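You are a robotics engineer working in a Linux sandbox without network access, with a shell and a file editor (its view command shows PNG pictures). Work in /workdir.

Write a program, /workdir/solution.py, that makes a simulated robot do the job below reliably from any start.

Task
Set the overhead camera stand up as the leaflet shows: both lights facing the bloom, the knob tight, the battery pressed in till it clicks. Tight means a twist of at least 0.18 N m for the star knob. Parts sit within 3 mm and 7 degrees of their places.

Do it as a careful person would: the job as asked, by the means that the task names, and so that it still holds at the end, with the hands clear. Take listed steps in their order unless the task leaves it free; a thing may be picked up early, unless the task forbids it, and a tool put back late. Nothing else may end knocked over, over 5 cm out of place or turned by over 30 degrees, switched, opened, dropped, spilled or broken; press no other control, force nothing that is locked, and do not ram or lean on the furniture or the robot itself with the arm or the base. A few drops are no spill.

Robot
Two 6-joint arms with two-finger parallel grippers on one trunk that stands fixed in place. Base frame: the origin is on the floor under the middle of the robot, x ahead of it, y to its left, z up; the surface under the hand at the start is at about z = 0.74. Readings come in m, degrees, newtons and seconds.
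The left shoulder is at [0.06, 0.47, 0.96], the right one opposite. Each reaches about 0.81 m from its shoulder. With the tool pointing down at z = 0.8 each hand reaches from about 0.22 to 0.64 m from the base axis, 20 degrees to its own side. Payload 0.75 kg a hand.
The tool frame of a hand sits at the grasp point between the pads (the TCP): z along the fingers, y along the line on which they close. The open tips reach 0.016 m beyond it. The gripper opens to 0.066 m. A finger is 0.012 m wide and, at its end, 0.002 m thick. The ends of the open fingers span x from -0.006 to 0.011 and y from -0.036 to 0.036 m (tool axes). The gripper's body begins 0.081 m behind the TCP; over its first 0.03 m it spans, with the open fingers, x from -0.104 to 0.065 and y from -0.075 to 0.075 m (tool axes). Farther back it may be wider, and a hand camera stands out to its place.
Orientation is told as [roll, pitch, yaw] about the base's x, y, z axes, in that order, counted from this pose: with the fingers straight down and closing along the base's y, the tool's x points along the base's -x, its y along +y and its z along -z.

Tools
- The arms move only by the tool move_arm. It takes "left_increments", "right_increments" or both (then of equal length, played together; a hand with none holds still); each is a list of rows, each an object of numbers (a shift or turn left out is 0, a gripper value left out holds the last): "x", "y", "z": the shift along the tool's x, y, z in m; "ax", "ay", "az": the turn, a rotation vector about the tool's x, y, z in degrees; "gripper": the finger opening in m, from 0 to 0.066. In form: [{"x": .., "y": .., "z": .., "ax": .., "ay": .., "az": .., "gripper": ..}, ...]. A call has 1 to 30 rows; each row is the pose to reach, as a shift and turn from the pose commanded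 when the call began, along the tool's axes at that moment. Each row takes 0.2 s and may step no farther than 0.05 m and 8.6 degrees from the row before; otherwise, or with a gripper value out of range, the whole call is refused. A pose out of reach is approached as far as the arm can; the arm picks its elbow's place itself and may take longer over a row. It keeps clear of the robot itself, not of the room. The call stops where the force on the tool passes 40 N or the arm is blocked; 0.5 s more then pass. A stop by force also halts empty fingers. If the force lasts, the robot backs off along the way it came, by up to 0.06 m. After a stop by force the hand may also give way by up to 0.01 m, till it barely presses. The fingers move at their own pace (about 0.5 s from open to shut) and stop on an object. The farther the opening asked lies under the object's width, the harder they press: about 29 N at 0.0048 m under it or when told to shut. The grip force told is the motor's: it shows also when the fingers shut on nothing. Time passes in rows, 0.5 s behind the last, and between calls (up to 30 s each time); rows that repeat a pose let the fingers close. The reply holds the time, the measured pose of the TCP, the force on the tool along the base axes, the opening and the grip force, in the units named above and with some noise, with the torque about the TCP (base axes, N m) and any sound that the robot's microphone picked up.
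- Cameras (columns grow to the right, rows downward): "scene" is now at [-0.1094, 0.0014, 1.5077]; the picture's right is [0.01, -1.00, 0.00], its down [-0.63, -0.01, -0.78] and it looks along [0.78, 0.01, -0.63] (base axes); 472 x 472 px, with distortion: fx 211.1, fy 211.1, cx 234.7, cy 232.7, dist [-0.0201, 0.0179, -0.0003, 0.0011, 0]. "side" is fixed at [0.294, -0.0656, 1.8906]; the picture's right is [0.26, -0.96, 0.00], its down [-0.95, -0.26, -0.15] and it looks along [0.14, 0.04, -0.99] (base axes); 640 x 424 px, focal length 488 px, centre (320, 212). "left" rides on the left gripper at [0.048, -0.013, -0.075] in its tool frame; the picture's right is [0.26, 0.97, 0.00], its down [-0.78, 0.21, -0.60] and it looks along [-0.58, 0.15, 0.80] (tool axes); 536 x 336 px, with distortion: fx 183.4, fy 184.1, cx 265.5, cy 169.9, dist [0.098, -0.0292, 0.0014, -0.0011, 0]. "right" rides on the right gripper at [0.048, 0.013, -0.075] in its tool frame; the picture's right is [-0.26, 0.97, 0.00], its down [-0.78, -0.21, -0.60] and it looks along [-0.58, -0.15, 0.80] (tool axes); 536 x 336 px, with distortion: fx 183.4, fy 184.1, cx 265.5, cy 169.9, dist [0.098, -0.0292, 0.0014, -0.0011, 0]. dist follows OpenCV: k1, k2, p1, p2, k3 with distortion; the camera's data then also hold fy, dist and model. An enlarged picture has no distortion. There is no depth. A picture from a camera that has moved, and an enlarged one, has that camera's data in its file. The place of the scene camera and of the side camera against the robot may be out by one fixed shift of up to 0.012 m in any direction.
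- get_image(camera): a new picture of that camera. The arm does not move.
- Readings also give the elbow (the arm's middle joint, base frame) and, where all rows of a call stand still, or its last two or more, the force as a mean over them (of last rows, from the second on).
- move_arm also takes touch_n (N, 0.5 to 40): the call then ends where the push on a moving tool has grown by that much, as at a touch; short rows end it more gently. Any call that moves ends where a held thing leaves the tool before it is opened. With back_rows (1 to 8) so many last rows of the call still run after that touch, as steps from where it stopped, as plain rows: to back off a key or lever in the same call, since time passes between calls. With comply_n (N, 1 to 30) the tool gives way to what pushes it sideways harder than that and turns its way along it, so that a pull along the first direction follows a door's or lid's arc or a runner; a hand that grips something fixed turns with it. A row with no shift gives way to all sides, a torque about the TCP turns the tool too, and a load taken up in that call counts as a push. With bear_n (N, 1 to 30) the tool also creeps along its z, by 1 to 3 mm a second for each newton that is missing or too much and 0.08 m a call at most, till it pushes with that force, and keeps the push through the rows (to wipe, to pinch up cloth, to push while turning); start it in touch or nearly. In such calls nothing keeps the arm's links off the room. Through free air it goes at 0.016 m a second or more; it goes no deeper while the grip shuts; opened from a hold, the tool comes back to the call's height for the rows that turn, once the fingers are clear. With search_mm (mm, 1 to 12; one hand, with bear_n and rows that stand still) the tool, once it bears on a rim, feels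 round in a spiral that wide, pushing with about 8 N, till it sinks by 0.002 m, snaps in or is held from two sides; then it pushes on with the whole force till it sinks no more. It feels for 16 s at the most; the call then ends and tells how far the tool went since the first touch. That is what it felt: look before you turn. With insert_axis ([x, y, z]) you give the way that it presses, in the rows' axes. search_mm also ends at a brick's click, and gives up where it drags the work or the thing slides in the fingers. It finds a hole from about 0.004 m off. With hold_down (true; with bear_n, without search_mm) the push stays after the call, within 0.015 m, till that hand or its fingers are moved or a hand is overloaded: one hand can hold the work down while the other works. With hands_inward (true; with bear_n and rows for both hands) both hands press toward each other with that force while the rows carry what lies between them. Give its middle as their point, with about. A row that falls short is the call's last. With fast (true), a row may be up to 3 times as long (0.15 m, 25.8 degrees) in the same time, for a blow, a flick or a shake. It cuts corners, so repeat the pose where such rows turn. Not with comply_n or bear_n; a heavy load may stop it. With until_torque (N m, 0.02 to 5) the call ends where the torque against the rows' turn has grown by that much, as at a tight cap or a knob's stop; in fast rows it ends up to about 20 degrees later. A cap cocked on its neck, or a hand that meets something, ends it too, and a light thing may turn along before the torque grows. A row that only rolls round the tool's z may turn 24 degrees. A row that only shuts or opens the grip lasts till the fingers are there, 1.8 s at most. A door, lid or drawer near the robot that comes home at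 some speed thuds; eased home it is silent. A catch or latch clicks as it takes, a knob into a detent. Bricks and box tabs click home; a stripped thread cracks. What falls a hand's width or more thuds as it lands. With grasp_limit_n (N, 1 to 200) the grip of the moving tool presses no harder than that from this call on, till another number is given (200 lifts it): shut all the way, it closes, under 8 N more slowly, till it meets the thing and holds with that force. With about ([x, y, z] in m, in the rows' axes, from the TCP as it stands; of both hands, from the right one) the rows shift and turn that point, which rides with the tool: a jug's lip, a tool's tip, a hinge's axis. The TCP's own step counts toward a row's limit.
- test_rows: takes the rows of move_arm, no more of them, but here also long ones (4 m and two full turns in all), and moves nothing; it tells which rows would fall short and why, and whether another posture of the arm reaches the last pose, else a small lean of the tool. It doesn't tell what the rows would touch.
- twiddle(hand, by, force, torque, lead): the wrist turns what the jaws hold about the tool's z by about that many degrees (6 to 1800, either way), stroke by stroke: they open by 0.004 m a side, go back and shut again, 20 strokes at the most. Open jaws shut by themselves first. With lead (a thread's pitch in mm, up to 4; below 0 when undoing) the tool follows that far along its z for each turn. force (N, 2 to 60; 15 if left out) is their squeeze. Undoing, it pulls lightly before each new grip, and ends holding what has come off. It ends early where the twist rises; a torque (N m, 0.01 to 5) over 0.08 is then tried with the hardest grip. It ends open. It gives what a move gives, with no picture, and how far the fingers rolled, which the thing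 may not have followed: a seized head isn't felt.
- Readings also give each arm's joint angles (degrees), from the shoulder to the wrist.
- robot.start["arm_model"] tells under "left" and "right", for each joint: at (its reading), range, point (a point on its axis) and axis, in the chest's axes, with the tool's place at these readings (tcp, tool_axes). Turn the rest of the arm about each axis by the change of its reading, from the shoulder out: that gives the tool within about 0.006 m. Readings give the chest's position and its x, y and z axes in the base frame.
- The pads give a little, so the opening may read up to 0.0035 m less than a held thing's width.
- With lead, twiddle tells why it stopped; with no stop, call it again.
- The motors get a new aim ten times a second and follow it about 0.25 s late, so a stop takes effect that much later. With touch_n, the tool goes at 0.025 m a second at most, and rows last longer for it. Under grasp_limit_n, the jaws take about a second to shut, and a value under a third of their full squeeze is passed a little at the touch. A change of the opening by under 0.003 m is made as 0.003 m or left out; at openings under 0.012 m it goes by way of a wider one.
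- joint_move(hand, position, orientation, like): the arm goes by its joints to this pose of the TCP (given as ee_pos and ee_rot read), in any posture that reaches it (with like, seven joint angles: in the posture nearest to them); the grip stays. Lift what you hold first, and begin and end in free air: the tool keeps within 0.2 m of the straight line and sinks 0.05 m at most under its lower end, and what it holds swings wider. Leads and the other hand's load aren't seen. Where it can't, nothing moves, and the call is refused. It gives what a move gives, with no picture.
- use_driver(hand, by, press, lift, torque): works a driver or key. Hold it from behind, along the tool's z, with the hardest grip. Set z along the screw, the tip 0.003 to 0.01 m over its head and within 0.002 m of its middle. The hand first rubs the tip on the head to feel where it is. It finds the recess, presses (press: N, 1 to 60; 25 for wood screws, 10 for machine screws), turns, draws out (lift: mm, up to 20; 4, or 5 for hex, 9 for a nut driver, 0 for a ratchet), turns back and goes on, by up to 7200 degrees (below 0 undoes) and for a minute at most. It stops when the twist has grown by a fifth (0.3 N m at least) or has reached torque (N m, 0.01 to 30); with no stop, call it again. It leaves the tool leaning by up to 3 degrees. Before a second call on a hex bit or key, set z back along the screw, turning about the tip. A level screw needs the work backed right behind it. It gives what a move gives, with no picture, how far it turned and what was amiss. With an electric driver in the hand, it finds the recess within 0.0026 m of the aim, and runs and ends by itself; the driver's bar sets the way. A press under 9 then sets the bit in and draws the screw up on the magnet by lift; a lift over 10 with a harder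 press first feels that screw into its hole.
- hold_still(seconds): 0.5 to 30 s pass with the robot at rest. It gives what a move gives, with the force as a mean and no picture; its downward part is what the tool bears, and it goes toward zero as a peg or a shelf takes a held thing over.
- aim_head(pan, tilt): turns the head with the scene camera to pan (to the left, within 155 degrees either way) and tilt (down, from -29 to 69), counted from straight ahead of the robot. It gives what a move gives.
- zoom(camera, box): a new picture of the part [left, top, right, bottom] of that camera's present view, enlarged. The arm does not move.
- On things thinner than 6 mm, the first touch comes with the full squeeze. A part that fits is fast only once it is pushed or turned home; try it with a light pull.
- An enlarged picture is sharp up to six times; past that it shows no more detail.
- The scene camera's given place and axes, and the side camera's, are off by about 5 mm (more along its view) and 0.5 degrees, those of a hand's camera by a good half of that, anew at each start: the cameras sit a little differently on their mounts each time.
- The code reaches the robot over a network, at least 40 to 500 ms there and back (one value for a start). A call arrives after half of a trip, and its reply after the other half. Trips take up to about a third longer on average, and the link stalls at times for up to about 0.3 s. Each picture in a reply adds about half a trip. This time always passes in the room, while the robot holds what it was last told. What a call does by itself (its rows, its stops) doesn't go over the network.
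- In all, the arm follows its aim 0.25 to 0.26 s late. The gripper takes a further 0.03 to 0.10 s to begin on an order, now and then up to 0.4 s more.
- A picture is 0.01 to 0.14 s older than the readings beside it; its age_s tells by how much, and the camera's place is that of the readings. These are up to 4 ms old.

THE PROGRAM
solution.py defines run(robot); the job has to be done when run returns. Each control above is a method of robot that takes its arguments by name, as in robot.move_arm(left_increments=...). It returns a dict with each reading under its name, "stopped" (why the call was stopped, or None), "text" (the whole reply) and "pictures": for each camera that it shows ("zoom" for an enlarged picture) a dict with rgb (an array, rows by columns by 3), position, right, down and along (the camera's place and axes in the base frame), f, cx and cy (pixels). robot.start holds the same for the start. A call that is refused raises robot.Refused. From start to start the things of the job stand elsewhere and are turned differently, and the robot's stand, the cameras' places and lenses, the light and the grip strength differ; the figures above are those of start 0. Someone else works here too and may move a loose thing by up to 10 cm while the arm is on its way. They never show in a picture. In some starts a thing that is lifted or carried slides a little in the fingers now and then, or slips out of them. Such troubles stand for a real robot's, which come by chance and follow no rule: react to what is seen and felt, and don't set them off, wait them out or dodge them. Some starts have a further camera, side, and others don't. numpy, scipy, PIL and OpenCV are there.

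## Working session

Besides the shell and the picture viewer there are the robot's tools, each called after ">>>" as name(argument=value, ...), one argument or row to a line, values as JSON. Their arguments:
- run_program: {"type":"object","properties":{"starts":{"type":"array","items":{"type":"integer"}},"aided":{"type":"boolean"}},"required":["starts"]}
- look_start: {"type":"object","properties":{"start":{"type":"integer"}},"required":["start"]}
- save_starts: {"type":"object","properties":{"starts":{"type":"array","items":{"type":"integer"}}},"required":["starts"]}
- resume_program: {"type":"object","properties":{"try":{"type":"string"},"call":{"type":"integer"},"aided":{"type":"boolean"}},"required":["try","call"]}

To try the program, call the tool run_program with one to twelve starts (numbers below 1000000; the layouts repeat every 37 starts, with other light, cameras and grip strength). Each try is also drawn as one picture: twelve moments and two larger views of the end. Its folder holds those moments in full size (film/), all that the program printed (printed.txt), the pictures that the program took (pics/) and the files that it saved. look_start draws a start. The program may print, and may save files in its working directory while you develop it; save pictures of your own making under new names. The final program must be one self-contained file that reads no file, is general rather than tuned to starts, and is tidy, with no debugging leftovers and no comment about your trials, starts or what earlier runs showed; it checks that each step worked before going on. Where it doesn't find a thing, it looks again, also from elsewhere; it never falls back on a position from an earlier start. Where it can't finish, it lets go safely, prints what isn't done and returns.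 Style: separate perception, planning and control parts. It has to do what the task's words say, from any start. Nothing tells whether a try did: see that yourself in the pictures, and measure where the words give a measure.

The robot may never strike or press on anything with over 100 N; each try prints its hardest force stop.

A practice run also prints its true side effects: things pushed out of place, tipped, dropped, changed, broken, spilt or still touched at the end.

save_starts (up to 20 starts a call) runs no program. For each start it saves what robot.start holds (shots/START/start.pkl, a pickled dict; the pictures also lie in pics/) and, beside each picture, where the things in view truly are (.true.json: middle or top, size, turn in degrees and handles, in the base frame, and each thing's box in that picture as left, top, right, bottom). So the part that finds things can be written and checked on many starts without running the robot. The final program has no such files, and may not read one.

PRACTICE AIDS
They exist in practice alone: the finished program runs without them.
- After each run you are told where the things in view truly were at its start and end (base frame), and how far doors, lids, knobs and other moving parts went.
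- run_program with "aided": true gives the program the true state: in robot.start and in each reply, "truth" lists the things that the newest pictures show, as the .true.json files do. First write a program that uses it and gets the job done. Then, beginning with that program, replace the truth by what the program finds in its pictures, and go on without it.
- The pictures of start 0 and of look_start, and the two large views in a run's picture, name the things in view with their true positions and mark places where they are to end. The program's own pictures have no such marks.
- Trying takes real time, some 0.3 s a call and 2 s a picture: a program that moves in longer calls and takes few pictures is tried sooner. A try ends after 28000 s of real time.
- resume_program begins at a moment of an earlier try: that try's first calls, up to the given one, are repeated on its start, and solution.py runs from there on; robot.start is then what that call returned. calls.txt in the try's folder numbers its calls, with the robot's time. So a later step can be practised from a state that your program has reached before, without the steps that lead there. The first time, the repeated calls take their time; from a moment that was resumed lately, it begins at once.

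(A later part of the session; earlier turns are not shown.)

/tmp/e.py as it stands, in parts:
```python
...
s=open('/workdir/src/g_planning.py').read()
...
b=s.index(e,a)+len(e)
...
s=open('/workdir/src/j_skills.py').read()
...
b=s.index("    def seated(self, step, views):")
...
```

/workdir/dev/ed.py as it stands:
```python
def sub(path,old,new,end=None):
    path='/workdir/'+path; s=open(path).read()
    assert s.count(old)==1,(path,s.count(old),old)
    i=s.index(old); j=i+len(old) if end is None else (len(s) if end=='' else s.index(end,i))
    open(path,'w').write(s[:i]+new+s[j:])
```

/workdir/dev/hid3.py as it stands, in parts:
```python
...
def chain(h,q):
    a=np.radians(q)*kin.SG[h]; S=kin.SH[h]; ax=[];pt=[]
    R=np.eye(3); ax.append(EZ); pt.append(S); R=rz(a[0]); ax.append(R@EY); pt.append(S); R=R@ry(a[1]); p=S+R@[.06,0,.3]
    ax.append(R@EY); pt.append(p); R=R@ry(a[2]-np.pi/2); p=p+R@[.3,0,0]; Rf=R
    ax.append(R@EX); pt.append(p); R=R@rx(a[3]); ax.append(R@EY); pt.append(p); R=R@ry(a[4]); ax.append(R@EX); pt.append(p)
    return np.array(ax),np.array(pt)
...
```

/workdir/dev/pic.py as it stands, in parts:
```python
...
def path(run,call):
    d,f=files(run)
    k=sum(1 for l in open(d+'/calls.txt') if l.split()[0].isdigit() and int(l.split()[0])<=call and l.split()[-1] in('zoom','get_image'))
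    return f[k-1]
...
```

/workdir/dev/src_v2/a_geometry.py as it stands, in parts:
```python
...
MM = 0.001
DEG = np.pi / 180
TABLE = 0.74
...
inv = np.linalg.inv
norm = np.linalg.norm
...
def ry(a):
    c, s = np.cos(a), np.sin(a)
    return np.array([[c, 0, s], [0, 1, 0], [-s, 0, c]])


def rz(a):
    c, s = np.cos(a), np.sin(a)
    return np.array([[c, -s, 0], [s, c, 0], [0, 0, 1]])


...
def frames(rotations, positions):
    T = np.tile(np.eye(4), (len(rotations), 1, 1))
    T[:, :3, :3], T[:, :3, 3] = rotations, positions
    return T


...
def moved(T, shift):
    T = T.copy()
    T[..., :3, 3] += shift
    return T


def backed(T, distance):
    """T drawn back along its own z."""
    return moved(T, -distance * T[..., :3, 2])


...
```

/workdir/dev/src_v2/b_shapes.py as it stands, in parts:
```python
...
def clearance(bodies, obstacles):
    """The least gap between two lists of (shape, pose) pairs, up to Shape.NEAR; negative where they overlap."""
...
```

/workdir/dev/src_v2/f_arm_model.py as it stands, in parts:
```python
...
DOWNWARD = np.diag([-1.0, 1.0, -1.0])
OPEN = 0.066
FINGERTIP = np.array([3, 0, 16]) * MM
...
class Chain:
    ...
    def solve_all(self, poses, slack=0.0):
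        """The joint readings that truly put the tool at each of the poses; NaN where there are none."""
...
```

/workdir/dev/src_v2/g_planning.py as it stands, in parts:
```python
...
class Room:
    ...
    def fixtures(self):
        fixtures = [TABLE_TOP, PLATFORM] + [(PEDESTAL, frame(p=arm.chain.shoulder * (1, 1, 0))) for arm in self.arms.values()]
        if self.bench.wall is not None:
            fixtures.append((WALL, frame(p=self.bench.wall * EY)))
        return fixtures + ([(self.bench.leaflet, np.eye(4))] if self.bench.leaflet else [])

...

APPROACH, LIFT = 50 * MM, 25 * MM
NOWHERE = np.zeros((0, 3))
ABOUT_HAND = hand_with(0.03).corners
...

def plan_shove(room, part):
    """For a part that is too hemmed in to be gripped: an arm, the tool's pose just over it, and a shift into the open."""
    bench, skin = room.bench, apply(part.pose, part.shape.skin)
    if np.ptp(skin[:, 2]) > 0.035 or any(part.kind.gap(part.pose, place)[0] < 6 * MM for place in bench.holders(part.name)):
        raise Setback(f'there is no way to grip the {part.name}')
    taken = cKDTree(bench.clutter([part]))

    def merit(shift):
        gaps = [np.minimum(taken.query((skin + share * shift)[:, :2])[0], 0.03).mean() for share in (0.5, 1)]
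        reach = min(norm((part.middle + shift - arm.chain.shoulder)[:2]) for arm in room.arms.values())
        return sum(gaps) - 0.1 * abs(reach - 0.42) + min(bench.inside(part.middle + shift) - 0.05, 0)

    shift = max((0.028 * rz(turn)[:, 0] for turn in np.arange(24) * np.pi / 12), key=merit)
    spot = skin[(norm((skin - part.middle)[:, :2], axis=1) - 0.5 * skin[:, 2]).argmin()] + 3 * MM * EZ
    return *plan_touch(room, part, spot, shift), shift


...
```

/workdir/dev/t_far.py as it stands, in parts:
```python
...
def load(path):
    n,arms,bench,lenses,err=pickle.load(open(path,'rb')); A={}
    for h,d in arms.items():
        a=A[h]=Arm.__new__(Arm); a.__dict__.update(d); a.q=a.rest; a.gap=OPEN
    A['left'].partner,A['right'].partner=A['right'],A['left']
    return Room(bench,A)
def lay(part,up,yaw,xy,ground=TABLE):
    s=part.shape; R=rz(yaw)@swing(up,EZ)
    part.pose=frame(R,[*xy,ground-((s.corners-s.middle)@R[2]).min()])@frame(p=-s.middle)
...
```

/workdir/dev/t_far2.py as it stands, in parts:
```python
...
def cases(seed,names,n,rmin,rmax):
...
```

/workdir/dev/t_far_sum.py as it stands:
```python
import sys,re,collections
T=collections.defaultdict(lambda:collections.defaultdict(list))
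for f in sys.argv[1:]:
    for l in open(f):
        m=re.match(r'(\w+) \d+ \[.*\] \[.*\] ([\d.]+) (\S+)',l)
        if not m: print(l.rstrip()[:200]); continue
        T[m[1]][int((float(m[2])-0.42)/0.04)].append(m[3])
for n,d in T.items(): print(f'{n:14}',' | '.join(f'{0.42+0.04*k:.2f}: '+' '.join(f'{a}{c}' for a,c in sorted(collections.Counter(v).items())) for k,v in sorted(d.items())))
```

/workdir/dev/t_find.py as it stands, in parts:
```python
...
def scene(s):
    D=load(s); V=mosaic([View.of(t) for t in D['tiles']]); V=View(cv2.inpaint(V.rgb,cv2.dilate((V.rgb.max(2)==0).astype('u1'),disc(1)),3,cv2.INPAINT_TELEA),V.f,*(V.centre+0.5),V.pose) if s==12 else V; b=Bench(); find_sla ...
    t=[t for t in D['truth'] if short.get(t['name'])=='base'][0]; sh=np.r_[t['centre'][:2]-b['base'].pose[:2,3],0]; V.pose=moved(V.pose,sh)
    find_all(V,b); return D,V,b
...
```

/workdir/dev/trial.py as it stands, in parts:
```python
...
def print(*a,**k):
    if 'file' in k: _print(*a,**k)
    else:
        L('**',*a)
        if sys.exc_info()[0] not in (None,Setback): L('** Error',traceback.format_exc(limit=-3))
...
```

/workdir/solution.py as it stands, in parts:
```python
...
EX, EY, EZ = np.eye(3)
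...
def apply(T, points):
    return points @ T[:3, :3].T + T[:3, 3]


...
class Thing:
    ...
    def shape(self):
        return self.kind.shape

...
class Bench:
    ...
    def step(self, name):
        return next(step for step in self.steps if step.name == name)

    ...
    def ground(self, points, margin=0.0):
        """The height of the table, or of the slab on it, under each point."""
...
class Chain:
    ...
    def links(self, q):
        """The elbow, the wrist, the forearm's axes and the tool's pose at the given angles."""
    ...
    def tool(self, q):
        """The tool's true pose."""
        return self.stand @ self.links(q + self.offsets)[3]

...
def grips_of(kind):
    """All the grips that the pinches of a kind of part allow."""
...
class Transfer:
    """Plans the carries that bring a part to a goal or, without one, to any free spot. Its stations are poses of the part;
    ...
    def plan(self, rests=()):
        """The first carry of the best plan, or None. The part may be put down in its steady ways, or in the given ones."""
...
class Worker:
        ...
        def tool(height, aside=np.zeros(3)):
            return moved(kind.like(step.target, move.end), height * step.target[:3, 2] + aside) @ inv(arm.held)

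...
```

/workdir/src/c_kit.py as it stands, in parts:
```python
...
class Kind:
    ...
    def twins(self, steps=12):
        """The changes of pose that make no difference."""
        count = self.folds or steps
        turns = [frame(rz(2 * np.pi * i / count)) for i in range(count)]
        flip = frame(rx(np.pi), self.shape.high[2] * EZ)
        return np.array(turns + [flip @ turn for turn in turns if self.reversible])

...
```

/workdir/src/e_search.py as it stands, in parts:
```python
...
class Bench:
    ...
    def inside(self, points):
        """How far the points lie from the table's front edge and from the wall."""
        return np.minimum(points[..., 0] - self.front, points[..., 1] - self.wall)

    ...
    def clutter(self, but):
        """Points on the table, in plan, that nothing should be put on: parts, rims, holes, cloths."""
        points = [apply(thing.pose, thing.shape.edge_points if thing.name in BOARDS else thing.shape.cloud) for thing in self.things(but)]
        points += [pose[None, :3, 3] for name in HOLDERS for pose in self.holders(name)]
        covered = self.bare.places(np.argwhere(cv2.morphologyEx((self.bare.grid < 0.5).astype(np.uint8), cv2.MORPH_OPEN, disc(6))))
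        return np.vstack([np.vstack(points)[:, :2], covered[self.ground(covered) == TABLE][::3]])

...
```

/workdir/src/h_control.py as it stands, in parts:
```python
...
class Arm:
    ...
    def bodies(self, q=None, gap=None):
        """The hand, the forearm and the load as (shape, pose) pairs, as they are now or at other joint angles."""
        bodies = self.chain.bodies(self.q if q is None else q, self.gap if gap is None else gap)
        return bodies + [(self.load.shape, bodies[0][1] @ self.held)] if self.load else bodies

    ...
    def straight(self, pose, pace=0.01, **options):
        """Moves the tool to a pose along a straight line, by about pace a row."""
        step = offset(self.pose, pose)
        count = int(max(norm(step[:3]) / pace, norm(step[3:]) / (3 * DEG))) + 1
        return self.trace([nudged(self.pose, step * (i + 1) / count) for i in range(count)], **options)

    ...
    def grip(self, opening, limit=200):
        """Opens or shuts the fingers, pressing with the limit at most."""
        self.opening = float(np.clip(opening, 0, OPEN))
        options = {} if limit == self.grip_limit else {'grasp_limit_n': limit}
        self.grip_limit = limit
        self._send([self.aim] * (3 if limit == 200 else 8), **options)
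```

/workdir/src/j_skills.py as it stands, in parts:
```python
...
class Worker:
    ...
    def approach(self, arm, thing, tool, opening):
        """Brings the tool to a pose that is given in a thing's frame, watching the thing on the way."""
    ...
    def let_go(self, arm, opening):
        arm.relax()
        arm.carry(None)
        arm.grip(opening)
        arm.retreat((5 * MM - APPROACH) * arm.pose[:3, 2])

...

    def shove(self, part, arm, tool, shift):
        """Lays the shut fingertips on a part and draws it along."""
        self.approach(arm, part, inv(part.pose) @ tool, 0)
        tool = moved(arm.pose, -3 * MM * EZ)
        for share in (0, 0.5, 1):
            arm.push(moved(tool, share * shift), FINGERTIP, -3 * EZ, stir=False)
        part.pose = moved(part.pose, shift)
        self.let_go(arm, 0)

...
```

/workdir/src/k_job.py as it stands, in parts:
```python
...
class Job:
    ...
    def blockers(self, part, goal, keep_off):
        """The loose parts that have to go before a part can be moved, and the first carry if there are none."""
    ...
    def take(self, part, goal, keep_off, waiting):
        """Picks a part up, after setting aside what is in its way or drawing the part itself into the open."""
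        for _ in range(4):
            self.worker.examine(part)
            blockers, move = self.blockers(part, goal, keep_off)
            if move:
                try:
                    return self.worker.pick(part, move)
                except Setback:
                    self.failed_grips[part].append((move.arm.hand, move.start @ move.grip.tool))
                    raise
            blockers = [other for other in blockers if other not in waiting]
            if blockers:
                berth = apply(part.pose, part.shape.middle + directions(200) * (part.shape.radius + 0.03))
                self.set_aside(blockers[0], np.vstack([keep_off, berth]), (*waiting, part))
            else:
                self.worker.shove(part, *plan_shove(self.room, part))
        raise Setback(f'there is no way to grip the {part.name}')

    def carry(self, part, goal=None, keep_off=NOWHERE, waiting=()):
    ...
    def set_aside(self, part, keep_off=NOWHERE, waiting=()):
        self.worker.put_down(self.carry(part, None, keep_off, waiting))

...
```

```bash
cd /workdir; grep -h "NONE\|shove" /tmp/c1.txt /tmp/c2.txt | awk '{r=$(NF-2); if (r<0.67) print}' | sort; export OMP_NUM_THREADS=1 OPENBLAS_NUM_THREADS=1
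timeout 500 python3 dev/t_far2.py 3 counterweight,knob,camera,battery,microphone 200 0.42 0.58 > /tmp/c3.txt 2>&1 &
timeout 500 python3 dev/t_far2.py 4 plinth,bloom,bloom,light,column,boom 150 0.42 0.58 > /tmp/c4.txt 2>&1 ; wait; python3 dev/t_far_sum.py /tmp/c3.txt /tmp/c4.txt;  grep -h "NONE\|shove" /tmp/c3.txt /tmp/c4.txt | sort
```

```text
bloom 356 [-0. -0. -1.] [ 0.59 -0.1 ] 0.646 NONE 1s
bloom 361 [-0. -0. -1.] [0.72 0.41] 0.665 NONE 0s
bloom 363 [-0. -0. -1.] [ 0.59 -0.18] 0.602 NONE 0s
bloom 368 [-0. -0. -1.] [ 0.54 -0.12] 0.590 NONE 0s
bloom 368 [-0. -0. -1.] [0.64 0.21] 0.635 NONE 0s
bloom 368 [-0. -0. -1.] [0.66 0.19] 0.664 NONE 0s
bloom 369 [-0. -0. -1.] [ 0.72 -0.43] 0.665 NONE 0s
bloom 369 [-0. -0. -1.] [0.69 0.42] 0.635 NONE 0s
boom 356 [0. 0. 1.] [0.64 0.17] 0.652 shove 0s
camera 353 [0. 1. 0.] [ 0.43 -0.01] 0.591 NONE 4s
camera 353 [0. 1. 0.] [ 0.55 -0.04] 0.646 NONE 1s
camera 368 [1. 0. 0.] [ 0.45 -0.02] 0.598 NONE 1s
camera 369 [-0. -0. -1.] [ 0.54 -0.04] 0.647 NONE 2s
column 353 [1. 0. 0.] [ 0.61 -0.25] 0.595 shove 0s
column 361 [1. 0. 0.] [ 0.62 -0.27] 0.595 shove 0s
column 369 [1. 0. 0.] [0.62 0.1 ] 0.666 shove 0s
column 369 [1. 0. 0.] [0.65 0.2 ] 0.649 shove 0s
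counterweight 363 [0. 1. 0.] [0.46 0.  ] 0.615 NONE 13s
knob 356 [0. 0. 1.] [ 0.61 -0.15] 0.632 shove 34s
knob 361 [0. 0. 1.] [ 0.54 -0.06] 0.636 shove 29s
knob 363 [-0. -0. -1.] [ 0.64 -0.2 ] 0.643 shove 1s
knob 369 [-0. -0. -1.] [ 0.66 -0.3 ] 0.626 shove 35s
light 353 [1. 0. 0.] [ 0.6 -0.1] 0.653 shove 0s
light 356 [-1. -0. -0.] [0.53 0.1 ] 0.601 shove 0s
light 363 [-1. -0. -0.] [ 0.65 -0.4 ] 0.598 shove 0s
light 363 [1. 0. 0.] [0.65 0.33] 0.602 NONE 1s
light 368 [1. 0. 0.] [0.48 0.  ] 0.625 shove 0s
microphone 353 [0. 1. 0.] [0.42 0.01] 0.582 NONE 37s
counterweight  0.42: grip4 | 0.46: NONE1 grip4 | 0.50: grip4 | 0.54: NONE1 grip6
knob           0.42: grip4 shove1 | 0.46: grip2 shove2 | 0.50: grip4 shove4 | 0.54: grip3
camera         0.42: grip6 | 0.46: grip4 | 0.50: grip5 | 0.54: grip5
battery        0.42: grip4 | 0.46: grip6 | 0.50: grip2 shove3 | 0.54: grip5
microphone     0.42: grip4 | 0.46: grip5 | 0.50: grip5 | 0.54: grip5
plinth         0.42: grip7 | 0.46: grip11 | 0.50: grip2 | 0.54: grip5
bloom          0.42: NONE6 grip3 | 0.46: NONE9 grip3 | 0.50: NONE6 grip9 | 0.54: NONE9 grip5
light          0.42: grip3 | 0.46: grip3 | 0.50: grip9 | 0.54: grip10
column         0.42: grip6 | 0.46: grip6 | 0.50: grip8 | 0.54: grip5
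boom           0.42: grip4 | 0.46: grip7 | 0.50: grip8 | 0.54: grip5 shove1
battery 353 [0. 1. 0.] [ 0.34 -0.04] 0.511 shove 8s
battery 368 [1. 0. 0.] [ 0.34 -0.01] 0.537 shove 7s
battery 369 [1. 0. 0.] [0.32 0.  ] 0.537 shove 9s
bloom 353 [-0. -0. -1.] [ 0.36 -0.14] 0.451 NONE 0s
bloom 353 [-0. -0. -1.] [ 0.39 -0.15] 0.460 NONE 0s
bloom 353 [-0. -0. -1.] [ 0.51 -0.15] 0.553 NONE 0s
bloom 353 [-0. -0. -1.] [ 0.52 -0.13] 0.568 NONE 0s
bloom 353 [-0. -0. -1.] [0.38 0.12] 0.474 NONE 0s
bloom 353 [-0. -0. -1.] [0.48 0.14] 0.533 NONE 0s
bloom 356 [-0. -0. -1.] [ 0.49 -0.39] 0.438 NONE 0s
bloom 356 [-0. -0. -1.] [ 0.52 -0.27] 0.501 NONE 0s
bloom 356 [-0. -0. -1.] [ 0.53 -0.39] 0.476 NONE 1s
bloom 356 [-0. -0. -1.] [0.31 0.01] 0.520 NONE 0s
bloom 356 [-0. -0. -1.] [0.39 0.13] 0.471 NONE 0s
bloom 361 [-0. -0. -1.] [ 0.46 -0.11] 0.541 NONE 0s
bloom 361 [-0. -0. -1.] [0.48 0.16] 0.524 NONE 0s
bloom 361 [-0. -0. -1.] [0.52 0.16] 0.552 NONE 0s
bloom 361 [-0. -0. -1.] [0.61 0.38] 0.562 NONE 0s
bloom 363 [-0. -0. -1.] [ 0.37 -0.14] 0.454 NONE 0s
bloom 363 [-0. -0. -1.] [ 0.51 -0.26] 0.493 NONE 0s
bloom 363 [-0. -0. -1.] [0.48 0.13] 0.539 NONE 0s
bloom 363 [-0. -0. -1.] [0.51 0.14] 0.558 NONE 0s
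bloom 368 [-0. -0. -1.] [ 0.53 -0.39] 0.482 NONE 0s
bloom 368 [-0. -0. -1.] [ 0.54 -0.37] 0.489 NONE 0s
bloom 368 [-0. -0. -1.] [ 0.54 -0.38] 0.489 NONE 0s
bloom 368 [-0. -0. -1.] [0.41 0.22] 0.433 NONE 0s
bloom 368 [-0. -0. -1.] [0.42 0.03] 0.572 NONE 0s
bloom 369 [-0. -0. -1.] [ 0.53 -0.16] 0.569 NONE 0s
bloom 369 [-0. -0. -1.] [0.32 0.13] 0.426 NONE 0s
bloom 369 [-0. -0. -1.] [0.43 0.07] 0.541 NONE 0s
bloom 369 [-0. -0. -1.] [0.46 0.23] 0.470 NONE 0s
bloom 369 [-0. -0. -1.] [0.49 0.16] 0.532 NONE 0s
bloom 369 [-0. -0. -1.] [0.49 0.36] 0.447 NONE 0s
boom 353 [0. 0. 1.] [ 0.55 -0.16] 0.579 shove 1s
counterweight 361 [0. 1. 0.] [0.44 0.08] 0.543 NONE 11s
counterweight 368 [0. 1. 0.] [ 0.27 -0.03] 0.491 NONE 13s
knob 356 [0. 1. 0.] [ 0.31 -0.05] 0.491 shove 16s
knob 361 [-0. -0. -1.] [ 0.51 -0.2 ] 0.521 shove 33s
knob 361 [0. 0. 1.] [ 0.53 -0.31] 0.501 shove 32s
knob 361 [0. 0. 1.] [ 0.53 -0.32] 0.498 shove 31s
knob 361 [0. 1. 0.] [ 0.27 -0.  ] 0.510 shove 38s
knob 363 [-0. -0. -1.] [ 0.31 -0.1 ] 0.450 shove 6s
knob 369 [0. 0. 1.] [ 0.54 -0.3 ] 0.507 shove 33s
```

```bash
cd /workdir; md5sum solution.py; cat src/[a-z]_*.py | md5sum; cat > /tmp/d1.py <<'E'
import sys; sys.path.insert(0,'/workdir/dev')
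from t_far import *
room=load('runs/078_start368/s0.pkl'); b=room.bench; w=b['bloom']
print('grips',[(round(np.degrees(np.arccos(-g.tool[2,2]))),) for g in grips_of(w.kind)][::4])
lay(w,-EZ,0.3,(0.41,0.22),b.ground(np.array([[0.41,0.22,0]]))[0])
T=Transfer(room,w,b.step('bloom').target); print(T.plan(), len(T.stations))
for name,sel in (('start',T.links[:,0]==0),('goal',T.links[:,0]==1),('rests',T.links[:,0]>1)):
    print(name,sel.sum(),sorted({round(np.degrees(np.arccos(-T.grips[g].tool[2,2]))) for g in T.links[sel,3]}))
print({tuple(s[2,:3].round(2)) for s in T.stations}, len(T.openings),[(tuple(T.links[k]),v) for k,v in T.openings.items()][:10])
room=load('runs/078_start361/s5.pkl'); b=room.bench; w=b['knob']
lay(w,EZ,0.3,(0.53,-0.31),b.ground(np.array([[0.53,-0.31,0]]))[0]); t=time.time()
T=Transfer(room,w,b.step('knob').target); print(T.plan(), len(T.stations),time.time()-t)
import collections
print(collections.Counter((int(T.links[k,0]),int(T.links[k,1]),v>0) for k,v in T.openings.items()).most_common(12))
print('goal links',collections.Counter(T.links[T.links[:,0]==1,1].tolist()))
print(sorted({tuple(apply(s,w.shape.middle)[:2].round(2)) for s in T.stations}))
E
OMP_NUM_THREADS=1 python3 /tmp/d1.py; python3 - <<'E'
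import glob,json,collections
c=collections.Counter()
for f in glob.glob('/workdir/shots/*/pics/*scene.true.json'):
    d=json.load(open(f)); d=d if isinstance(d,list) else d.get('things',d)
    for t in d:
        if 'bloom' in t['name']: c[round(t.get('tilt',0)/10)*10]+=1
print(c)
E
```

```text
09358eba08cacaeaabdc1d90c31794ab  solution.py
09358eba08cacaeaabdc1d90c31794ab  -
grips [(0,), (8,), (15,), (23,), (30,), (38,), (45,), (52,), (60,), (68,), (75,), (82,), (90,), (98,), (105,), (120,), (128,), (135,), (142,), (150,), (158,), (165,), (172,), (180,), (172,), (165,), (158,), (150,), (142,), (135,), (128,), (120,), (112,), (98,), (90,), (83,), (75,), (68,), (60,), (53,), (45,), (38,), (30,), (22,), (15,), (8,)]
None 210
start 1326 [112, 120, 128, 135, 142, 150, 158, 165, 172, 180]
goal 1852 [0, 8, 15, 22, 23, 30, 38, 45, 52, 53, 60, 68, 75, 82, 83]
rests 125964 [0, 8, 15, 22, 23, 30, 38, 45, 52, 53, 60, 68, 75, 82, 83, 90, 98, 105, 112, 120, 128, 135, 142, 150, 158, 165, 172, 180]
{(np.float64(0.0), np.float64(0.0), np.float64(-1.0)), (np.float64(0.0), np.float64(0.78), np.float64(0.62)), (np.float64(0.01), np.float64(0.01), np.float64(1.0))} 0 []
None 578 29.440298318862915
[((0, 1, True), 83), ((387, 1, True), 55), ((109, 1, False), 52), ((105, 1, False), 52), ((101, 1, False), 52), ((103, 1, False), 52), ((107, 1, False), 52), ((99, 1, False), 52), ((108, 1, False), 52), ((98, 1, False), 52), ((100, 1, False), 52), ((102, 1, False), 52)]
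goal links Counter({0: 8})
[(np.float64(0.33), np.float64(-0.55)), (np.float64(0.35), np.float64(-0.42)), (np.float64(0.38), np.float64(-0.27)), (np.float64(0.39), np.float64(0.09)), (np.float64(0.42), np.float64(-0.57)), (np.float64(0.44), np.float64(-0.19)), (np.float64(0.47), np.float64(0.38)), (np.float64(0.5), np.float64(0.17)), (np.float64(0.51), np.float64(-0.43)), (np.float64(0.51), np.float64(-0.25)), (np.float64(0.53), np.float64(-0.31)), (np.float64(0.53), np.float64(-0.07)), (np.float64(0.56), np.float64(0.02)), (np.float64(0.57), np.float64(0.11)), (np.float64(0.6), np.float64(-0.45)), (np.float64(0.6), np.float64(0.2)), (np.float64(0.6), np.float64(0.29)), (np.float64(0.62), np.float64(-0.1))]
Counter({0: 55})
```

```bash
cd /workdir; cat > /tmp/d1.py <<'E'
import sys; sys.path.insert(0,'/workdir/dev')
from t_far import *
room=load('runs/078_start368/s0.pkl'); b=room.bench; w=b['bloom']
lay(w,-EZ,0.3,(0.41,0.22),b.ground(np.array([[0.41,0.22,0]]))[0])
T=Transfer(room,w,b.step('bloom').target); print(T.plan(), len(T.stations))
up=np.array([s[2,2] for s in T.stations]).round(1)[T.links[:,0]]
for u in np.unique(up):
    sel=(up==u)&(T.links[:,0]>1)
    print(u,sel.sum(),sorted({round(np.degrees(np.arccos(-T.grips[g].tool[2,2]))) for g in T.links[sel,3]}))
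for u in (0.6,): print([apply(s,np.array([[0,0,0],[0,0,.036]]))[:,2]-TABLE for s in T.stations if round(s[2,2],1)==u][:2])
E
OMP_NUM_THREADS=1 python3 /tmp/d1.py; cat runs/0[5-8]*/log.txt | grep " plan " | grep -o "chk [0-9]*" | awk '{print $2}' | sort -n | awk '{a[NR]=$1} END{print NR, a[int(NR*.5)],a[int(NR*.9)],a[int(NR*.97)],a[int(NR*.99)],a[NR]}'; grep -h "shove" runs/0[4-8]*/log.txt | cut -c1-120 | head -20; grep -h "find bloom\|refit.*bloom" runs/0[4-8]*/log.txt | grep -o "tilt [0-9]*/[0-9.]*" | awk -F/ '{print int($2/15+0.5)*15}' | sort -n | uniq -c
```

```text
None 210
-1.0 11186 [112, 120, 128, 135, 142, 150, 158, 165, 172, 180]
0.6 114778 [0, 8, 15, 22, 23, 30, 38, 45, 52, 53, 60, 68, 75, 82, 83, 90, 98, 105, 112, 120]
1.0 0 []
[array([0.  , 0.02]), array([0.  , 0.02])]
1686 2 106 286 648 1016
 550  360s ** shove boom left tilt 5 [-0.9 -0.2 15. ] [-7.2 27.   0. ] 0.0s
 557  604s ** shove boom left tilt 12 [-0.8 -0.2 15. ] [ 7.2 27.   0. ] 0.0s
 965 1267s ** shove microphone right tilt 5 [ 5.   8.6 28.5] [-19.8 -19.8   0. ] 0.1s
    981 0
      4 15
      4 45
     16 60
```

```bash
cd /workdir; rm -rf dev/src_v5; cp -r src dev/src_v5; cat dev/ed.py; grep -n "NEAR" src/b_shapes.py | head -3; python3 - <<'E'
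import sys; sys.path.insert(0,'dev')
from ed import sub
sub('g_planning.py','''APPROACH, LIFT = 50 * MM, 25 * MM
''','''APPROACH, LIFT, HOP = 50 * MM, 25 * MM, 6 * MM
LEVEL_TURNS = np.array([rz(way) @ ry(lean) @ DOWNWARD for way in np.arange(36) * np.pi / 18 for lean in np.arange(-8, 9) * np.pi / 24])
''')
sub('g_planning.py','''def plan_shove(room, part):
''','''def handier_places(room, part):
    """Shifts that take a part just over the ground to where it lies nearer or more in the open, each with what it gains."""
    bench, skin = room.bench, apply(part.pose, part.shape.outline)
    taken, obstacles = cKDTree(bench.clutter([part])), room.fixtures() + bench.bodies([part])

    def merit(shift):
        reach = min(norm((part.middle + shift - arm.chain.shoulder)[:2]) for arm in room.arms.values())
        return np.minimum(taken.query((skin + shift)[:, :2])[0], 0.03).mean() - max(reach - 0.56, 0)

    for length, turn in itertools.product((0.025, 0.05, 0.08, 0.12, 0.16), np.arange(24) * np.pi / 12):
        shift = length * rz(turn)[:, 0]
        gain, grounds = merit(shift) - merit(0), [bench.ground(skin + shift, margin) for margin in (-5 * MM, 5 * MM)]
        if gain > 5 * MM and np.ptp(grounds) == 0 and bench.inside(part.middle + shift) > 0.05:
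            shift[2] = grounds[0][0] - skin[:, 2].min()
            if all(clearance([(part.shape, pose)], obstacles) > 2 * MM for pose in hauled(part.pose, shift)[:-1]):
                yield shift, gain


def hauled(pose, shift):
    """The poses on a way that rises a little, runs level, and comes down at the end of a shift."""
    level = [moved(pose, share * shift * (1, 1, 0) + HOP * EZ) for share in np.linspace(0, 1, 6)]
    return np.array([*level, moved(pose, shift + HOP * EZ), moved(pose, shift)])


def plan_haul(room, part):
    """For a part that cannot be gripped squarely where it lies: an arm, its tool's pose and opening with the fingers on either
    side of the part, squarely or not, and a shift to a handier place. None if there is no such way."""
    kind, obstacles = part.kind, room.fixtures() + room.bench.bodies([part])
    spot = apply(part.pose, np.array(kind.pinches[0].point) * MM)
    tools = np.vstack([frames(LEVEL_TURNS, spot - LEVEL_TURNS @ (FINGERTIP - depth * EZ)) for depth in (5 * MM, 0)])
    faces = np.vstack([(part.pose @ kind.twins(24))[:, :3, :3] @ pinch.axis for pinch in kind.pinches])
    costs = 4 * (1 - np.abs(tools[:, :3, 1] @ faces.T).max(1)) + 0.5 * (np.arange(len(tools)) >= len(LEVEL_TURNS))

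    def free(arm, poses, opening, more=()):
        angles = arm.chain.solve_all(np.array(poses))
        return (np.ptp(angles, axis=0).max() < 50 * DEG
                and all(clearance(arm.chain.bodies(q, opening), [*obstacles, *more]) > 2 * MM for q in angles))

    @functools.cache
    def opening_for(arm, i):
        poses = [backed(tools[i], distance) for distance in (0, 0.02, APPROACH)]
        return next((opening for opening in (OPEN, 0.05, 0.035) if free(arm, poses, opening, [(part.shape, part.pose)])), None)

    choices = []
    for (shift, gain), arm in itertools.product(handier_places(room, part), room.arms.values()):
        strain = sum(arm.chain.strain(arm.chain.solve_all(poses)) for poses in (tools, moved(tools, shift))) / 2
        choices += [(costs[i] + strain[i] - 40 * gain, arm, i, shift) for i in np.flatnonzero(strain < 9)]
    for _, arm, i, shift in sorted(choices, key=lambda choice: choice[0]):
        way, opening = hauled(tools[i], shift), opening_for(arm, i)
        if opening and free(arm, [backed(way[-1], APPROACH), *way[::-1]], opening):
            return arm, tools[i], opening, shift
    return None


def plan_shove(room, part):
''')
sub('j_skills.py','''    def shove(self, part, arm, tool, shift):
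''','''    def haul(self, part, arm, tool, opening, shift):
        """Pinches a part lightly however it lies, and takes it along just over the ground."""
        self.approach(arm, part, inv(part.pose) @ tool, opening)
        arm.grip(0, 12)
        if arm.gap > 3 * MM:
            way = hauled(arm.pose, shift)
            for pose in way[[0, -3, -1]]:
                arm.straight(pose, pace=4 * MM, learn=False)
            part.pose = moved(part.pose, shift)
        self.let_go(arm, opening)

    def shove(self, part, arm, tool, shift):
''')
sub('k_job.py','''                self.set_aside(blockers[0], np.vstack([keep_off, berth]), (*waiting, part))
            else:
''','''                self.set_aside(blockers[0], np.vstack([keep_off, berth]), (*waiting, part))
            elif haul := plan_haul(self.room, part):
                self.worker.haul(part, *haul)
            else:
''')
sub('k_job.py','or drawing the part itself into the open.','or drawing the part itself nearer or into the open.')
E
cat > dev/t_far3.py <<'E'
"""offline: hauls till an ordinary plan exists"""
import sys; sys.path.insert(0,'/workdir/dev')
from t_far2 import *
only=len(sys.argv)>6 and sys.argv[6]
for run,room,step,part,up,xy,r in cases(int(sys.argv[1]),sys.argv[2].split(','),int(sys.argv[3]),float(sys.argv[4]),float(sys.argv[5])):
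    key=f'{part.name} {run} {up.round(1)} {xy} {r:.3f}'
    if part.name=='bloom' and up[2]<0: continue
    if only and not any(l.startswith(key) and 'grip' not in l for l in open(only)): continue
    out=''; notes=[]
    for k in range(5):
        if (k or not only) and Transfer(room,part,step.target).plan(): out+='G'; break
        t=time.time(); h=plan_haul(room,part); dt=time.time()-t
        if h:
            out+='h'; part.pose=moved(part.pose,h[3]); notes.append(f'{h[0].hand[0]} tilt{np.arccos(-h[1][2,2])/DEG:.0f} o{h[2]*1e3:.0f} {np.round(h[3]*1e3).astype(int)} {dt:.0f}s'); continue
        notes.append(f'nohaul {dt:.0f}s')
        try: s=plan_shove(room,part); out+='s'; part.pose=moved(part.pose,s[2])
        except Setback: out+='X'; break
    print(key,out,*notes,flush=True)
E
export OMP_NUM_THREADS=1 OPENBLAS_NUM_THREADS=1
timeout 400 python3 dev/t_far3.py 1 counterweight,counterweight,knob,camera,battery,microphone 180 0.58 0.77 /tmp/c1.txt > /tmp/e1.txt 2>&1 &
timeout 400 python3 dev/t_far3.py 2 plinth,bloom,light,column,boom 120 0.58 0.77 /tmp/c2.txt > /tmp/e2.txt 2>&1 ; wait; cut -c1-190 /tmp/e1.txt /tmp/e2.txt
```

```text
def sub(path,old,new,end=None):
    path='/workdir/'+path; s=open(path).read()
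    assert s.count(old)==1,(path,s.count(old),old)
    i=s.index(old); j=i+len(old) if end is None else (len(s) if end=='' else s.index(end,i))
    open(path,'w').write(s[:i]+new+s[j:])
39:    NEAR = 30 * MM
182:        """The least distance to any of the points, or NEAR if they are all farther off."""
183:        points = points[((points > self.low - self.NEAR) & (points < self.high + self.NEAR)).all(1)]
Traceback (most recent call last):
  File "/workdir/dev/t_far3.py", line 12, in <module>
    t=time.time(); h=plan_haul(room,part); dt=time.time()-t
                     ^^^^^^^^^
NameError: name 'plan_haul' is not defined
Traceback (most recent call last):
  File "/workdir/dev/t_far3.py", line 12, in <module>
    t=time.time(); h=plan_haul(room,part); dt=time.time()-t
                     ^^^^^^^^^
NameError: name 'plan_haul' is not definedTraceback (most recent call last):
  File "<stdin>", line 3, in <module>
  File "/workdir/dev/ed.py", line 2, in sub
    path='/workdir/'+path; s=open(path).read()
                             ~~~~^^^^^^
FileNotFoundError: [Errno 2] No such file or directory: '/workdir/g_planning.py'
```

```bash
cd /workdir; python3 - <<'E'
import sys; sys.path.insert(0,'dev')
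from ed import sub
sub('src/g_planning.py','''APPROACH, LIFT = 50 * MM, 25 * MM
''','''APPROACH, LIFT, HOP = 50 * MM, 25 * MM, 6 * MM
LEVEL_TURNS = np.array([rz(way) @ ry(lean) @ DOWNWARD for way in np.arange(36) * np.pi / 18 for lean in np.arange(-8, 9) * np.pi / 24])
''')
sub('src/g_planning.py','''def plan_shove(room, part):
''','''def hauled(pose, shift):
    """The poses on a way that rises a little, runs level, and comes down at the end of a shift."""
    level = [moved(pose, share * shift * (1, 1, 0) + HOP * EZ) for share in np.linspace(0, 1, 6)]
    return np.array([*level, moved(pose, shift + HOP * EZ), moved(pose, shift)])


def handier_places(room, part):
    """Shifts that take a part just over the ground to where it lies nearer or more in the open, each with what it gains."""
    bench, skin = room.bench, apply(part.pose, part.shape.outline)
    taken, obstacles = cKDTree(bench.clutter([part])), room.fixtures() + bench.bodies([part])

    def merit(shift):
        reach = min(norm((part.middle + shift - arm.chain.shoulder)[:2]) for arm in room.arms.values())
        return np.minimum(taken.query((skin + shift)[:, :2])[0], 0.03).mean() - max(reach - 0.56, 0)

    for length, turn in itertools.product((0.025, 0.05, 0.08, 0.12, 0.16), np.arange(24) * np.pi / 12):
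        shift = length * rz(turn)[:, 0]
        gain, grounds = merit(shift) - merit(0), [bench.ground(skin + shift, margin) for margin in (-5 * MM, 5 * MM)]
        if gain > 5 * MM and np.ptp(grounds) == 0 and bench.inside(part.middle + shift) > 0.05:
            shift[2] = grounds[0][0] - skin[:, 2].min()
            if all(clearance([(part.shape, pose)], obstacles) > 2 * MM for pose in hauled(part.pose, shift)[:-1]):
                yield shift, gain


def plan_haul(room, part):
    """For a part that cannot be gripped squarely where it lies: an arm, its tool's pose and opening with the fingers on either
    side of the part, squarely or not, and a shift to a handier place. None if there is no such way."""
    kind, obstacles = part.kind, room.fixtures() + room.bench.bodies([part])
    spot = apply(part.pose, np.array(kind.pinches[0].point) * MM)
    tools = np.vstack([frames(LEVEL_TURNS, spot - LEVEL_TURNS @ (FINGERTIP - depth * EZ)) for depth in (5 * MM, 0)])
    faces = np.vstack([(part.pose @ kind.twins(24))[:, :3, :3] @ pinch.axis for pinch in kind.pinches])
    costs = 4 * (1 - np.abs(tools[:, :3, 1] @ faces.T).max(1)) + 0.5 * (np.arange(len(tools)) >= len(LEVEL_TURNS))

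    def free(arm, poses, opening, more=()):
        angles = arm.chain.solve_all(np.array(poses))
        return (np.ptp(angles, axis=0).max() < 50 * DEG
                and all(clearance(arm.chain.bodies(q, opening), [*obstacles, *more]) > 2 * MM for q in angles))

    @functools.cache
    def opening_for(arm, i):
        poses = [backed(tools[i], distance) for distance in (0, 0.02, APPROACH)]
        return next((opening for opening in (OPEN, 0.05, 0.035) if free(arm, poses, opening, [(part.shape, part.pose)])), None)

    choices = []
    for (shift, gain), arm in itertools.product(handier_places(room, part), room.arms.values()):
        strain = sum(arm.chain.strain(arm.chain.solve_all(poses)) for poses in (tools, moved(tools, shift))) / 2
        choices += [(costs[i] + strain[i] - 40 * gain, arm, i, shift) for i in np.flatnonzero(strain < 9)]
    for _, arm, i, shift in sorted(choices, key=lambda choice: choice[0]):
        way, opening = hauled(tools[i], shift), opening_for(arm, i)
        if opening and free(arm, [backed(way[-1], APPROACH), *way[::-1]], opening):
            return arm, tools[i], opening, shift
    return None


def plan_shove(room, part):
''')
sub('src/j_skills.py','''    def shove(self, part, arm, tool, shift):
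''','''    def haul(self, part, arm, tool, opening, shift):
        """Pinches a part lightly however it lies, and takes it along just over the ground."""
        self.approach(arm, part, inv(part.pose) @ tool, opening)
        arm.grip(0, 12)
        if arm.gap > 3 * MM:
            for pose in hauled(arm.pose, shift)[[0, -3, -1]]:
                arm.straight(pose, pace=4 * MM, learn=False)
            part.pose = moved(part.pose, shift)
        self.let_go(arm, opening)

    def shove(self, part, arm, tool, shift):
''')
sub('src/k_job.py','''                self.set_aside(blockers[0], np.vstack([keep_off, berth]), (*waiting, part))
            else:
''','''                self.set_aside(blockers[0], np.vstack([keep_off, berth]), (*waiting, part))
            elif haul := plan_haul(self.room, part):
                self.worker.haul(part, *haul)
            else:
''')
sub('src/k_job.py','or drawing the part itself into the open.','or drawing the part itself nearer or into the open.')
E
export OMP_NUM_THREADS=1 OPENBLAS_NUM_THREADS=1
timeout 400 python3 dev/t_far3.py 1 counterweight,counterweight,knob,camera,battery,microphone 180 0.58 0.77 /tmp/c1.txt > /tmp/e1.txt 2>&1 &
timeout 400 python3 dev/t_far3.py 2 plinth,bloom,light,column,boom 120 0.58 0.77 /tmp/c2.txt > /tmp/e2.txt 2>&1 ; wait; cut -c1-190 /tmp/e1.txt /tmp/e2.txt
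```

```text
counterweight 361 [0. 1. 0.] [0.66 0.03] 0.745 X nohaul 0s
counterweight 361 [0. 0. 1.] [0.79 0.42] 0.731 X nohaul 0s
knob 368 [0. 1. 0.] [0.68 0.1 ] 0.719 hG l tilt45 o66 [ 31 116   0] 0s
camera 369 [-0. -0. -1.] [ 0.54 -0.04] 0.647 hG l tilt52 o66 [  0 120   0] 2s
battery 353 [0. 1. 0.] [0.72 0.08] 0.764 X nohaul 0s
knob 368 [-0. -0. -1.] [0.75 0.17] 0.756 X nohaul 0s
counterweight 363 [0. 1. 0.] [0.46 0.  ] 0.615 hG l tilt52 o66 [ 0 50  0] 7s
counterweight 356 [0. 1. 0.] [ 0.66 -0.05] 0.733 X nohaul 0s
knob 361 [0. 1. 0.] [0.72 0.1 ] 0.756 X nohaul 0s
camera 368 [1. 0. 0.] [ 0.45 -0.02] 0.598 hG l tilt38 o66 [-31 116 -10] 1s
counterweight 363 [0. 1. 0.] [0.68 0.03] 0.759 X nohaul 0s
counterweight 363 [0. 1. 0.] [ 0.77 -0.31] 0.731 X nohaul 0s
knob 363 [-0. -0. -1.] [ 0.64 -0.2 ] 0.643 hssss r tilt23 o66 [ -60 -104    0] 1s nohaul 0s nohaul 0s nohaul 0s nohaul 0s
camera 353 [0. 1. 0.] [ 0.55 -0.04] 0.646 hG r tilt52 o66 [  0 -80   0] 1s
battery 368 [-0. -0. -1.] [0.76 0.15] 0.769 X nohaul 0s
microphone 353 [0. 1. 0.] [0.42 0.01] 0.582 X nohaul 13s
knob 369 [0. 1. 0.] [ 0.72 -0.25] 0.696 hG r tilt45 o66 [-113  113    0] 0s
battery 353 [0. 1. 0.] [0.78 0.24] 0.757 X nohaul 0s
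camera 353 [0. 1. 0.] [ 0.62 -0.07] 0.689 hG r tilt45 o66 [-57 -57   0] 1s
counterweight 368 [0. 1. 0.] [0.74 0.21] 0.726 X nohaul 0s
knob 361 [0. 0. 1.] [ 0.54 -0.06] 0.636 hshsh r tilt38 o66 [-69 -40   0] 0s nohaul 0s r tilt15 o66 [-24  -6   0] 0s nohaul 0s r tilt15 o66 [-24  -6   0] 0s
battery 356 [0. 1. 0.] [0.78 0.44] 0.722 hG l tilt52 o66 [-113 -113    0] 0s
battery 363 [0. 0. 1.] [ 0.65 -0.01] 0.745 X nohaul 0s
counterweight 363 [0. 1. 0.] [ 0.75 -0.32] 0.709 hG r tilt38 o66 [ -80 -139    0] 0s
battery 363 [-0. -0. -1.] [0.78 0.27] 0.744 X nohaul 0s
counterweight 356 [0. 1. 0.] [0.78 0.3 ] 0.743 X nohaul 0s
knob 369 [-0. -0. -1.] [ 0.72 -0.17] 0.726 shhss nohaul 0s r tilt38 o66 [-116   31    0] 0s r tilt8 o66 [-116  -31    0] 1s nohaul 0s nohaul 0s
microphone 363 [0. 1. 0.] [0.79 0.29] 0.749 X nohaul 0s
knob 368 [0. 1. 0.] [ 0.72 -0.08] 0.768 X nohaul 0s
microphone 356 [0. 1. 0.] [0.7 0.1] 0.740 X nohaul 0s
battery 369 [-0. -0. -1.] [0.79 0.36] 0.740 shG nohaul 0s l tilt38 o66 [-80   0   0] 0s
microphone 363 [0. 1. 0.] [ 0.59 -0.05] 0.677 sG nohaul 1s
column 353 [1. 0. 0.] [ 0.64 -0.04] 0.719 sshhs nohaul 0s nohaul 0s r tilt38 o66 [ -6 -24   0] 0s r tilt30 o66 [  6 -24   0] 0s nohaul 0s
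boom 356 [0. 0. 1.] [0.77 0.23] 0.747 X nohaul 0s
light 363 [-0. -0. -1.] [ 0.69 -0.08] 0.735 hhG r tilt60 o66 [-18 -18   0] 0s r tilt45 o66 [-69 -40   0] 0s
column 361 [1. 0. 0.] [ 0.62 -0.27] 0.595 hhhsG r tilt23 o50 [ -6 -24   0] 1s r tilt15 o50 [  0 -50   0] 1s r tilt30 o35 [  0 -25   0] 1s nohaul 0s
light 356 [-0. -0. -1.] [0.69 0.1 ] 0.729 hG l tilt60 o66 [-120    0    0] 0s
column 356 [1. 0. 0.] [0.74 0.41] 0.684 hG l tilt45 o66 [-139  -80    0] 0s
light 363 [-1. -0. -0.] [ 0.65 -0.4 ] 0.598 hG r tilt8 o66 [ -60 -104  -18] 0s
boom 356 [0. 0. 1.] [0.61 0.04] 0.700 sshG nohaul 1s nohaul 1s l tilt30 o66 [-31 116   0] 0s
light 361 [-0. -0. -1.] [0.75 0.28] 0.719 hG l tilt60 o66 [-104   60    0] 1s
column 353 [1. 0. 0.] [ 0.61 -0.25] 0.595 hG r tilt23 o66 [-40 -69   0] 0s
light 369 [1. 0. 0.] [0.65 0.12] 0.692 sshG nohaul 1s nohaul 1s l tilt23 o66 [-120    0    0] 0s
column 353 [1. 0. 0.] [0.66 0.11] 0.697 sshsh nohaul 1s nohaul 1s l tilt45 o66 [-24   6   0] 0s nohaul 0s l tilt45 o66 [-22  12   0] 0s
light 356 [-1. -0. -0.] [0.53 0.1 ] 0.601 hG l tilt8 o66 [-22  12   0] 0s
column 369 [1. 0. 0.] [0.74 0.36] 0.690 shG nohaul 1s l tilt38 o66 [-77 -21   0] 0s
column 353 [1. 0. 0.] [0.7  0.12] 0.726 ssshs nohaul 0s nohaul 0s nohaul 0s l tilt45 o66 [-18 -18   0] 0s nohaul 0s
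column 368 [1. 0. 0.] [0.72 0.14] 0.737 X nohaul 0s
boom 363 [0. 0. 1.] [0.76 0.39] 0.708 sssss nohaul 0s nohaul 1s nohaul 1s nohaul 1s nohaul 1s
light 361 [-1. -0. -0.] [0.76 0.31] 0.720 hG l tilt38 o66 [-69  40   0] 1s
column 353 [1. 0. 0.] [ 0.6  -0.06] 0.673 hG r tilt45 o66 [-57 -57   0] 0s
light 353 [1. 0. 0.] [ 0.73 -0.35] 0.683 hG r tilt45 o66 [ -80 -139    0] 0s
column 353 [1. 0. 0.] [0.67 0.01] 0.768 X nohaul 0s
boom 361 [0. 0. 1.] [0.76 0.34] 0.711 ssshG nohaul 1s nohaul 1s nohaul 1s l tilt30 o66 [-57  57   0] 1s
light 353 [1. 0. 0.] [ 0.6 -0.1] 0.653 hshsh r tilt45 o66 [-35 -35   0] 0s nohaul 0s r tilt38 o66 [-18 -18   0] 0s nohaul 0s r tilt38 o66 [-22 -12   0] 0s
column 369 [1. 0. 0.] [0.62 0.1 ] 0.666 hG l tilt45 o66 [-69  40   0] 0s
light 353 [-0. -0. -1.] [0.78 0.21] 0.761 X nohaul 0s
light 369 [1. 0. 0.] [ 0.69 -0.18] 0.688 hhG r tilt45 o66 [-69  40   0] 0s r tilt38 o66 [-116  -31    0] 0s
column 361 [1. 0. 0.] [0.59 0.05] 0.676 hG l tilt45 o66 [-31 116   0] 0s
boom 353 [0. 0. 1.] [0.65 0.15] 0.676 sssss nohaul 1s nohaul 1s nohaul 1s nohaul 1s nohaul 1s
light 368 [1. 0. 0.] [0.48 0.  ] 0.625 hhG l tilt30 o66 [-43 -25   0] 2s l tilt15 o66 [-43  25   0] 2s
column 353 [1. 0. 0.] [ 0.76 -0.45] 0.696 ssshs nohaul 1s nohaul 1s nohaul 1s r tilt30 o66 [-40 -69   0] 0s nohaul 0s
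boom 369 [0. 0. 1.] [0.79 0.32] 0.740 X nohaul 0s
light 363 [1. 0. 0.] [0.65 0.33] 0.602 X nohaul 2s
column 361 [1. 0. 0.] [0.65 0.06] 0.715 shG nohaul 0s l tilt45 o66 [-60 104   0] 0s
boom 369 [0. 0. 1.] [ 0.65 -0.04] 0.731 X nohaul 0s
light 369 [1. 0. 0.] [0.6  0.06] 0.683 hG l tilt45 o66 [-57  57   0] 0s
column 369 [1. 0. 0.] [0.65 0.2 ] 0.649 hG l tilt38 o66 [-104  -60    0] 0s
light 363 [-1. -0. -0.] [0.79 0.42] 0.732 hG l tilt45 o66 [-21  77   0] 0s
column 356 [1. 0. 0.] [0.67 0.03] 0.758 X nohaul 0s
column 361 [1. 0. 0.] [0.77 0.21] 0.755 X nohaul 0s
boom 368 [0. 0. 1.] [ 0.64 -0.06] 0.708 sX nohaul 0s nohaul 0s
light 368 [-1. -0. -0.] [ 0.68 -0.05] 0.750 X nohaul 0s
column 353 [1. 0. 0.] [0.78 0.42] 0.719 hG l tilt45 o66 [-35  35   0] 0s
boom 363 [0. 0. 1.] [0.79 0.3 ] 0.747 X nohaul 0s
plinth 368 [0. 1. 0.] [0.78 0.2 ] 0.766 X nohaul 0s
column 369 [1. 0. 0.] [0.73 0.1 ] 0.768 X nohaul 0s
boom 368 [0. 0. 1.] [0.79 0.29] 0.750 X nohaul 0s
light 363 [-0. -0. -1.] [0.69 0.17] 0.701 hG l tilt52 o66 [-160    0    0] 0s
boom 356 [0. 0. 1.] [0.64 0.17] 0.652 shG nohaul 1s l tilt38 o66 [-40  69   0] 0s
```

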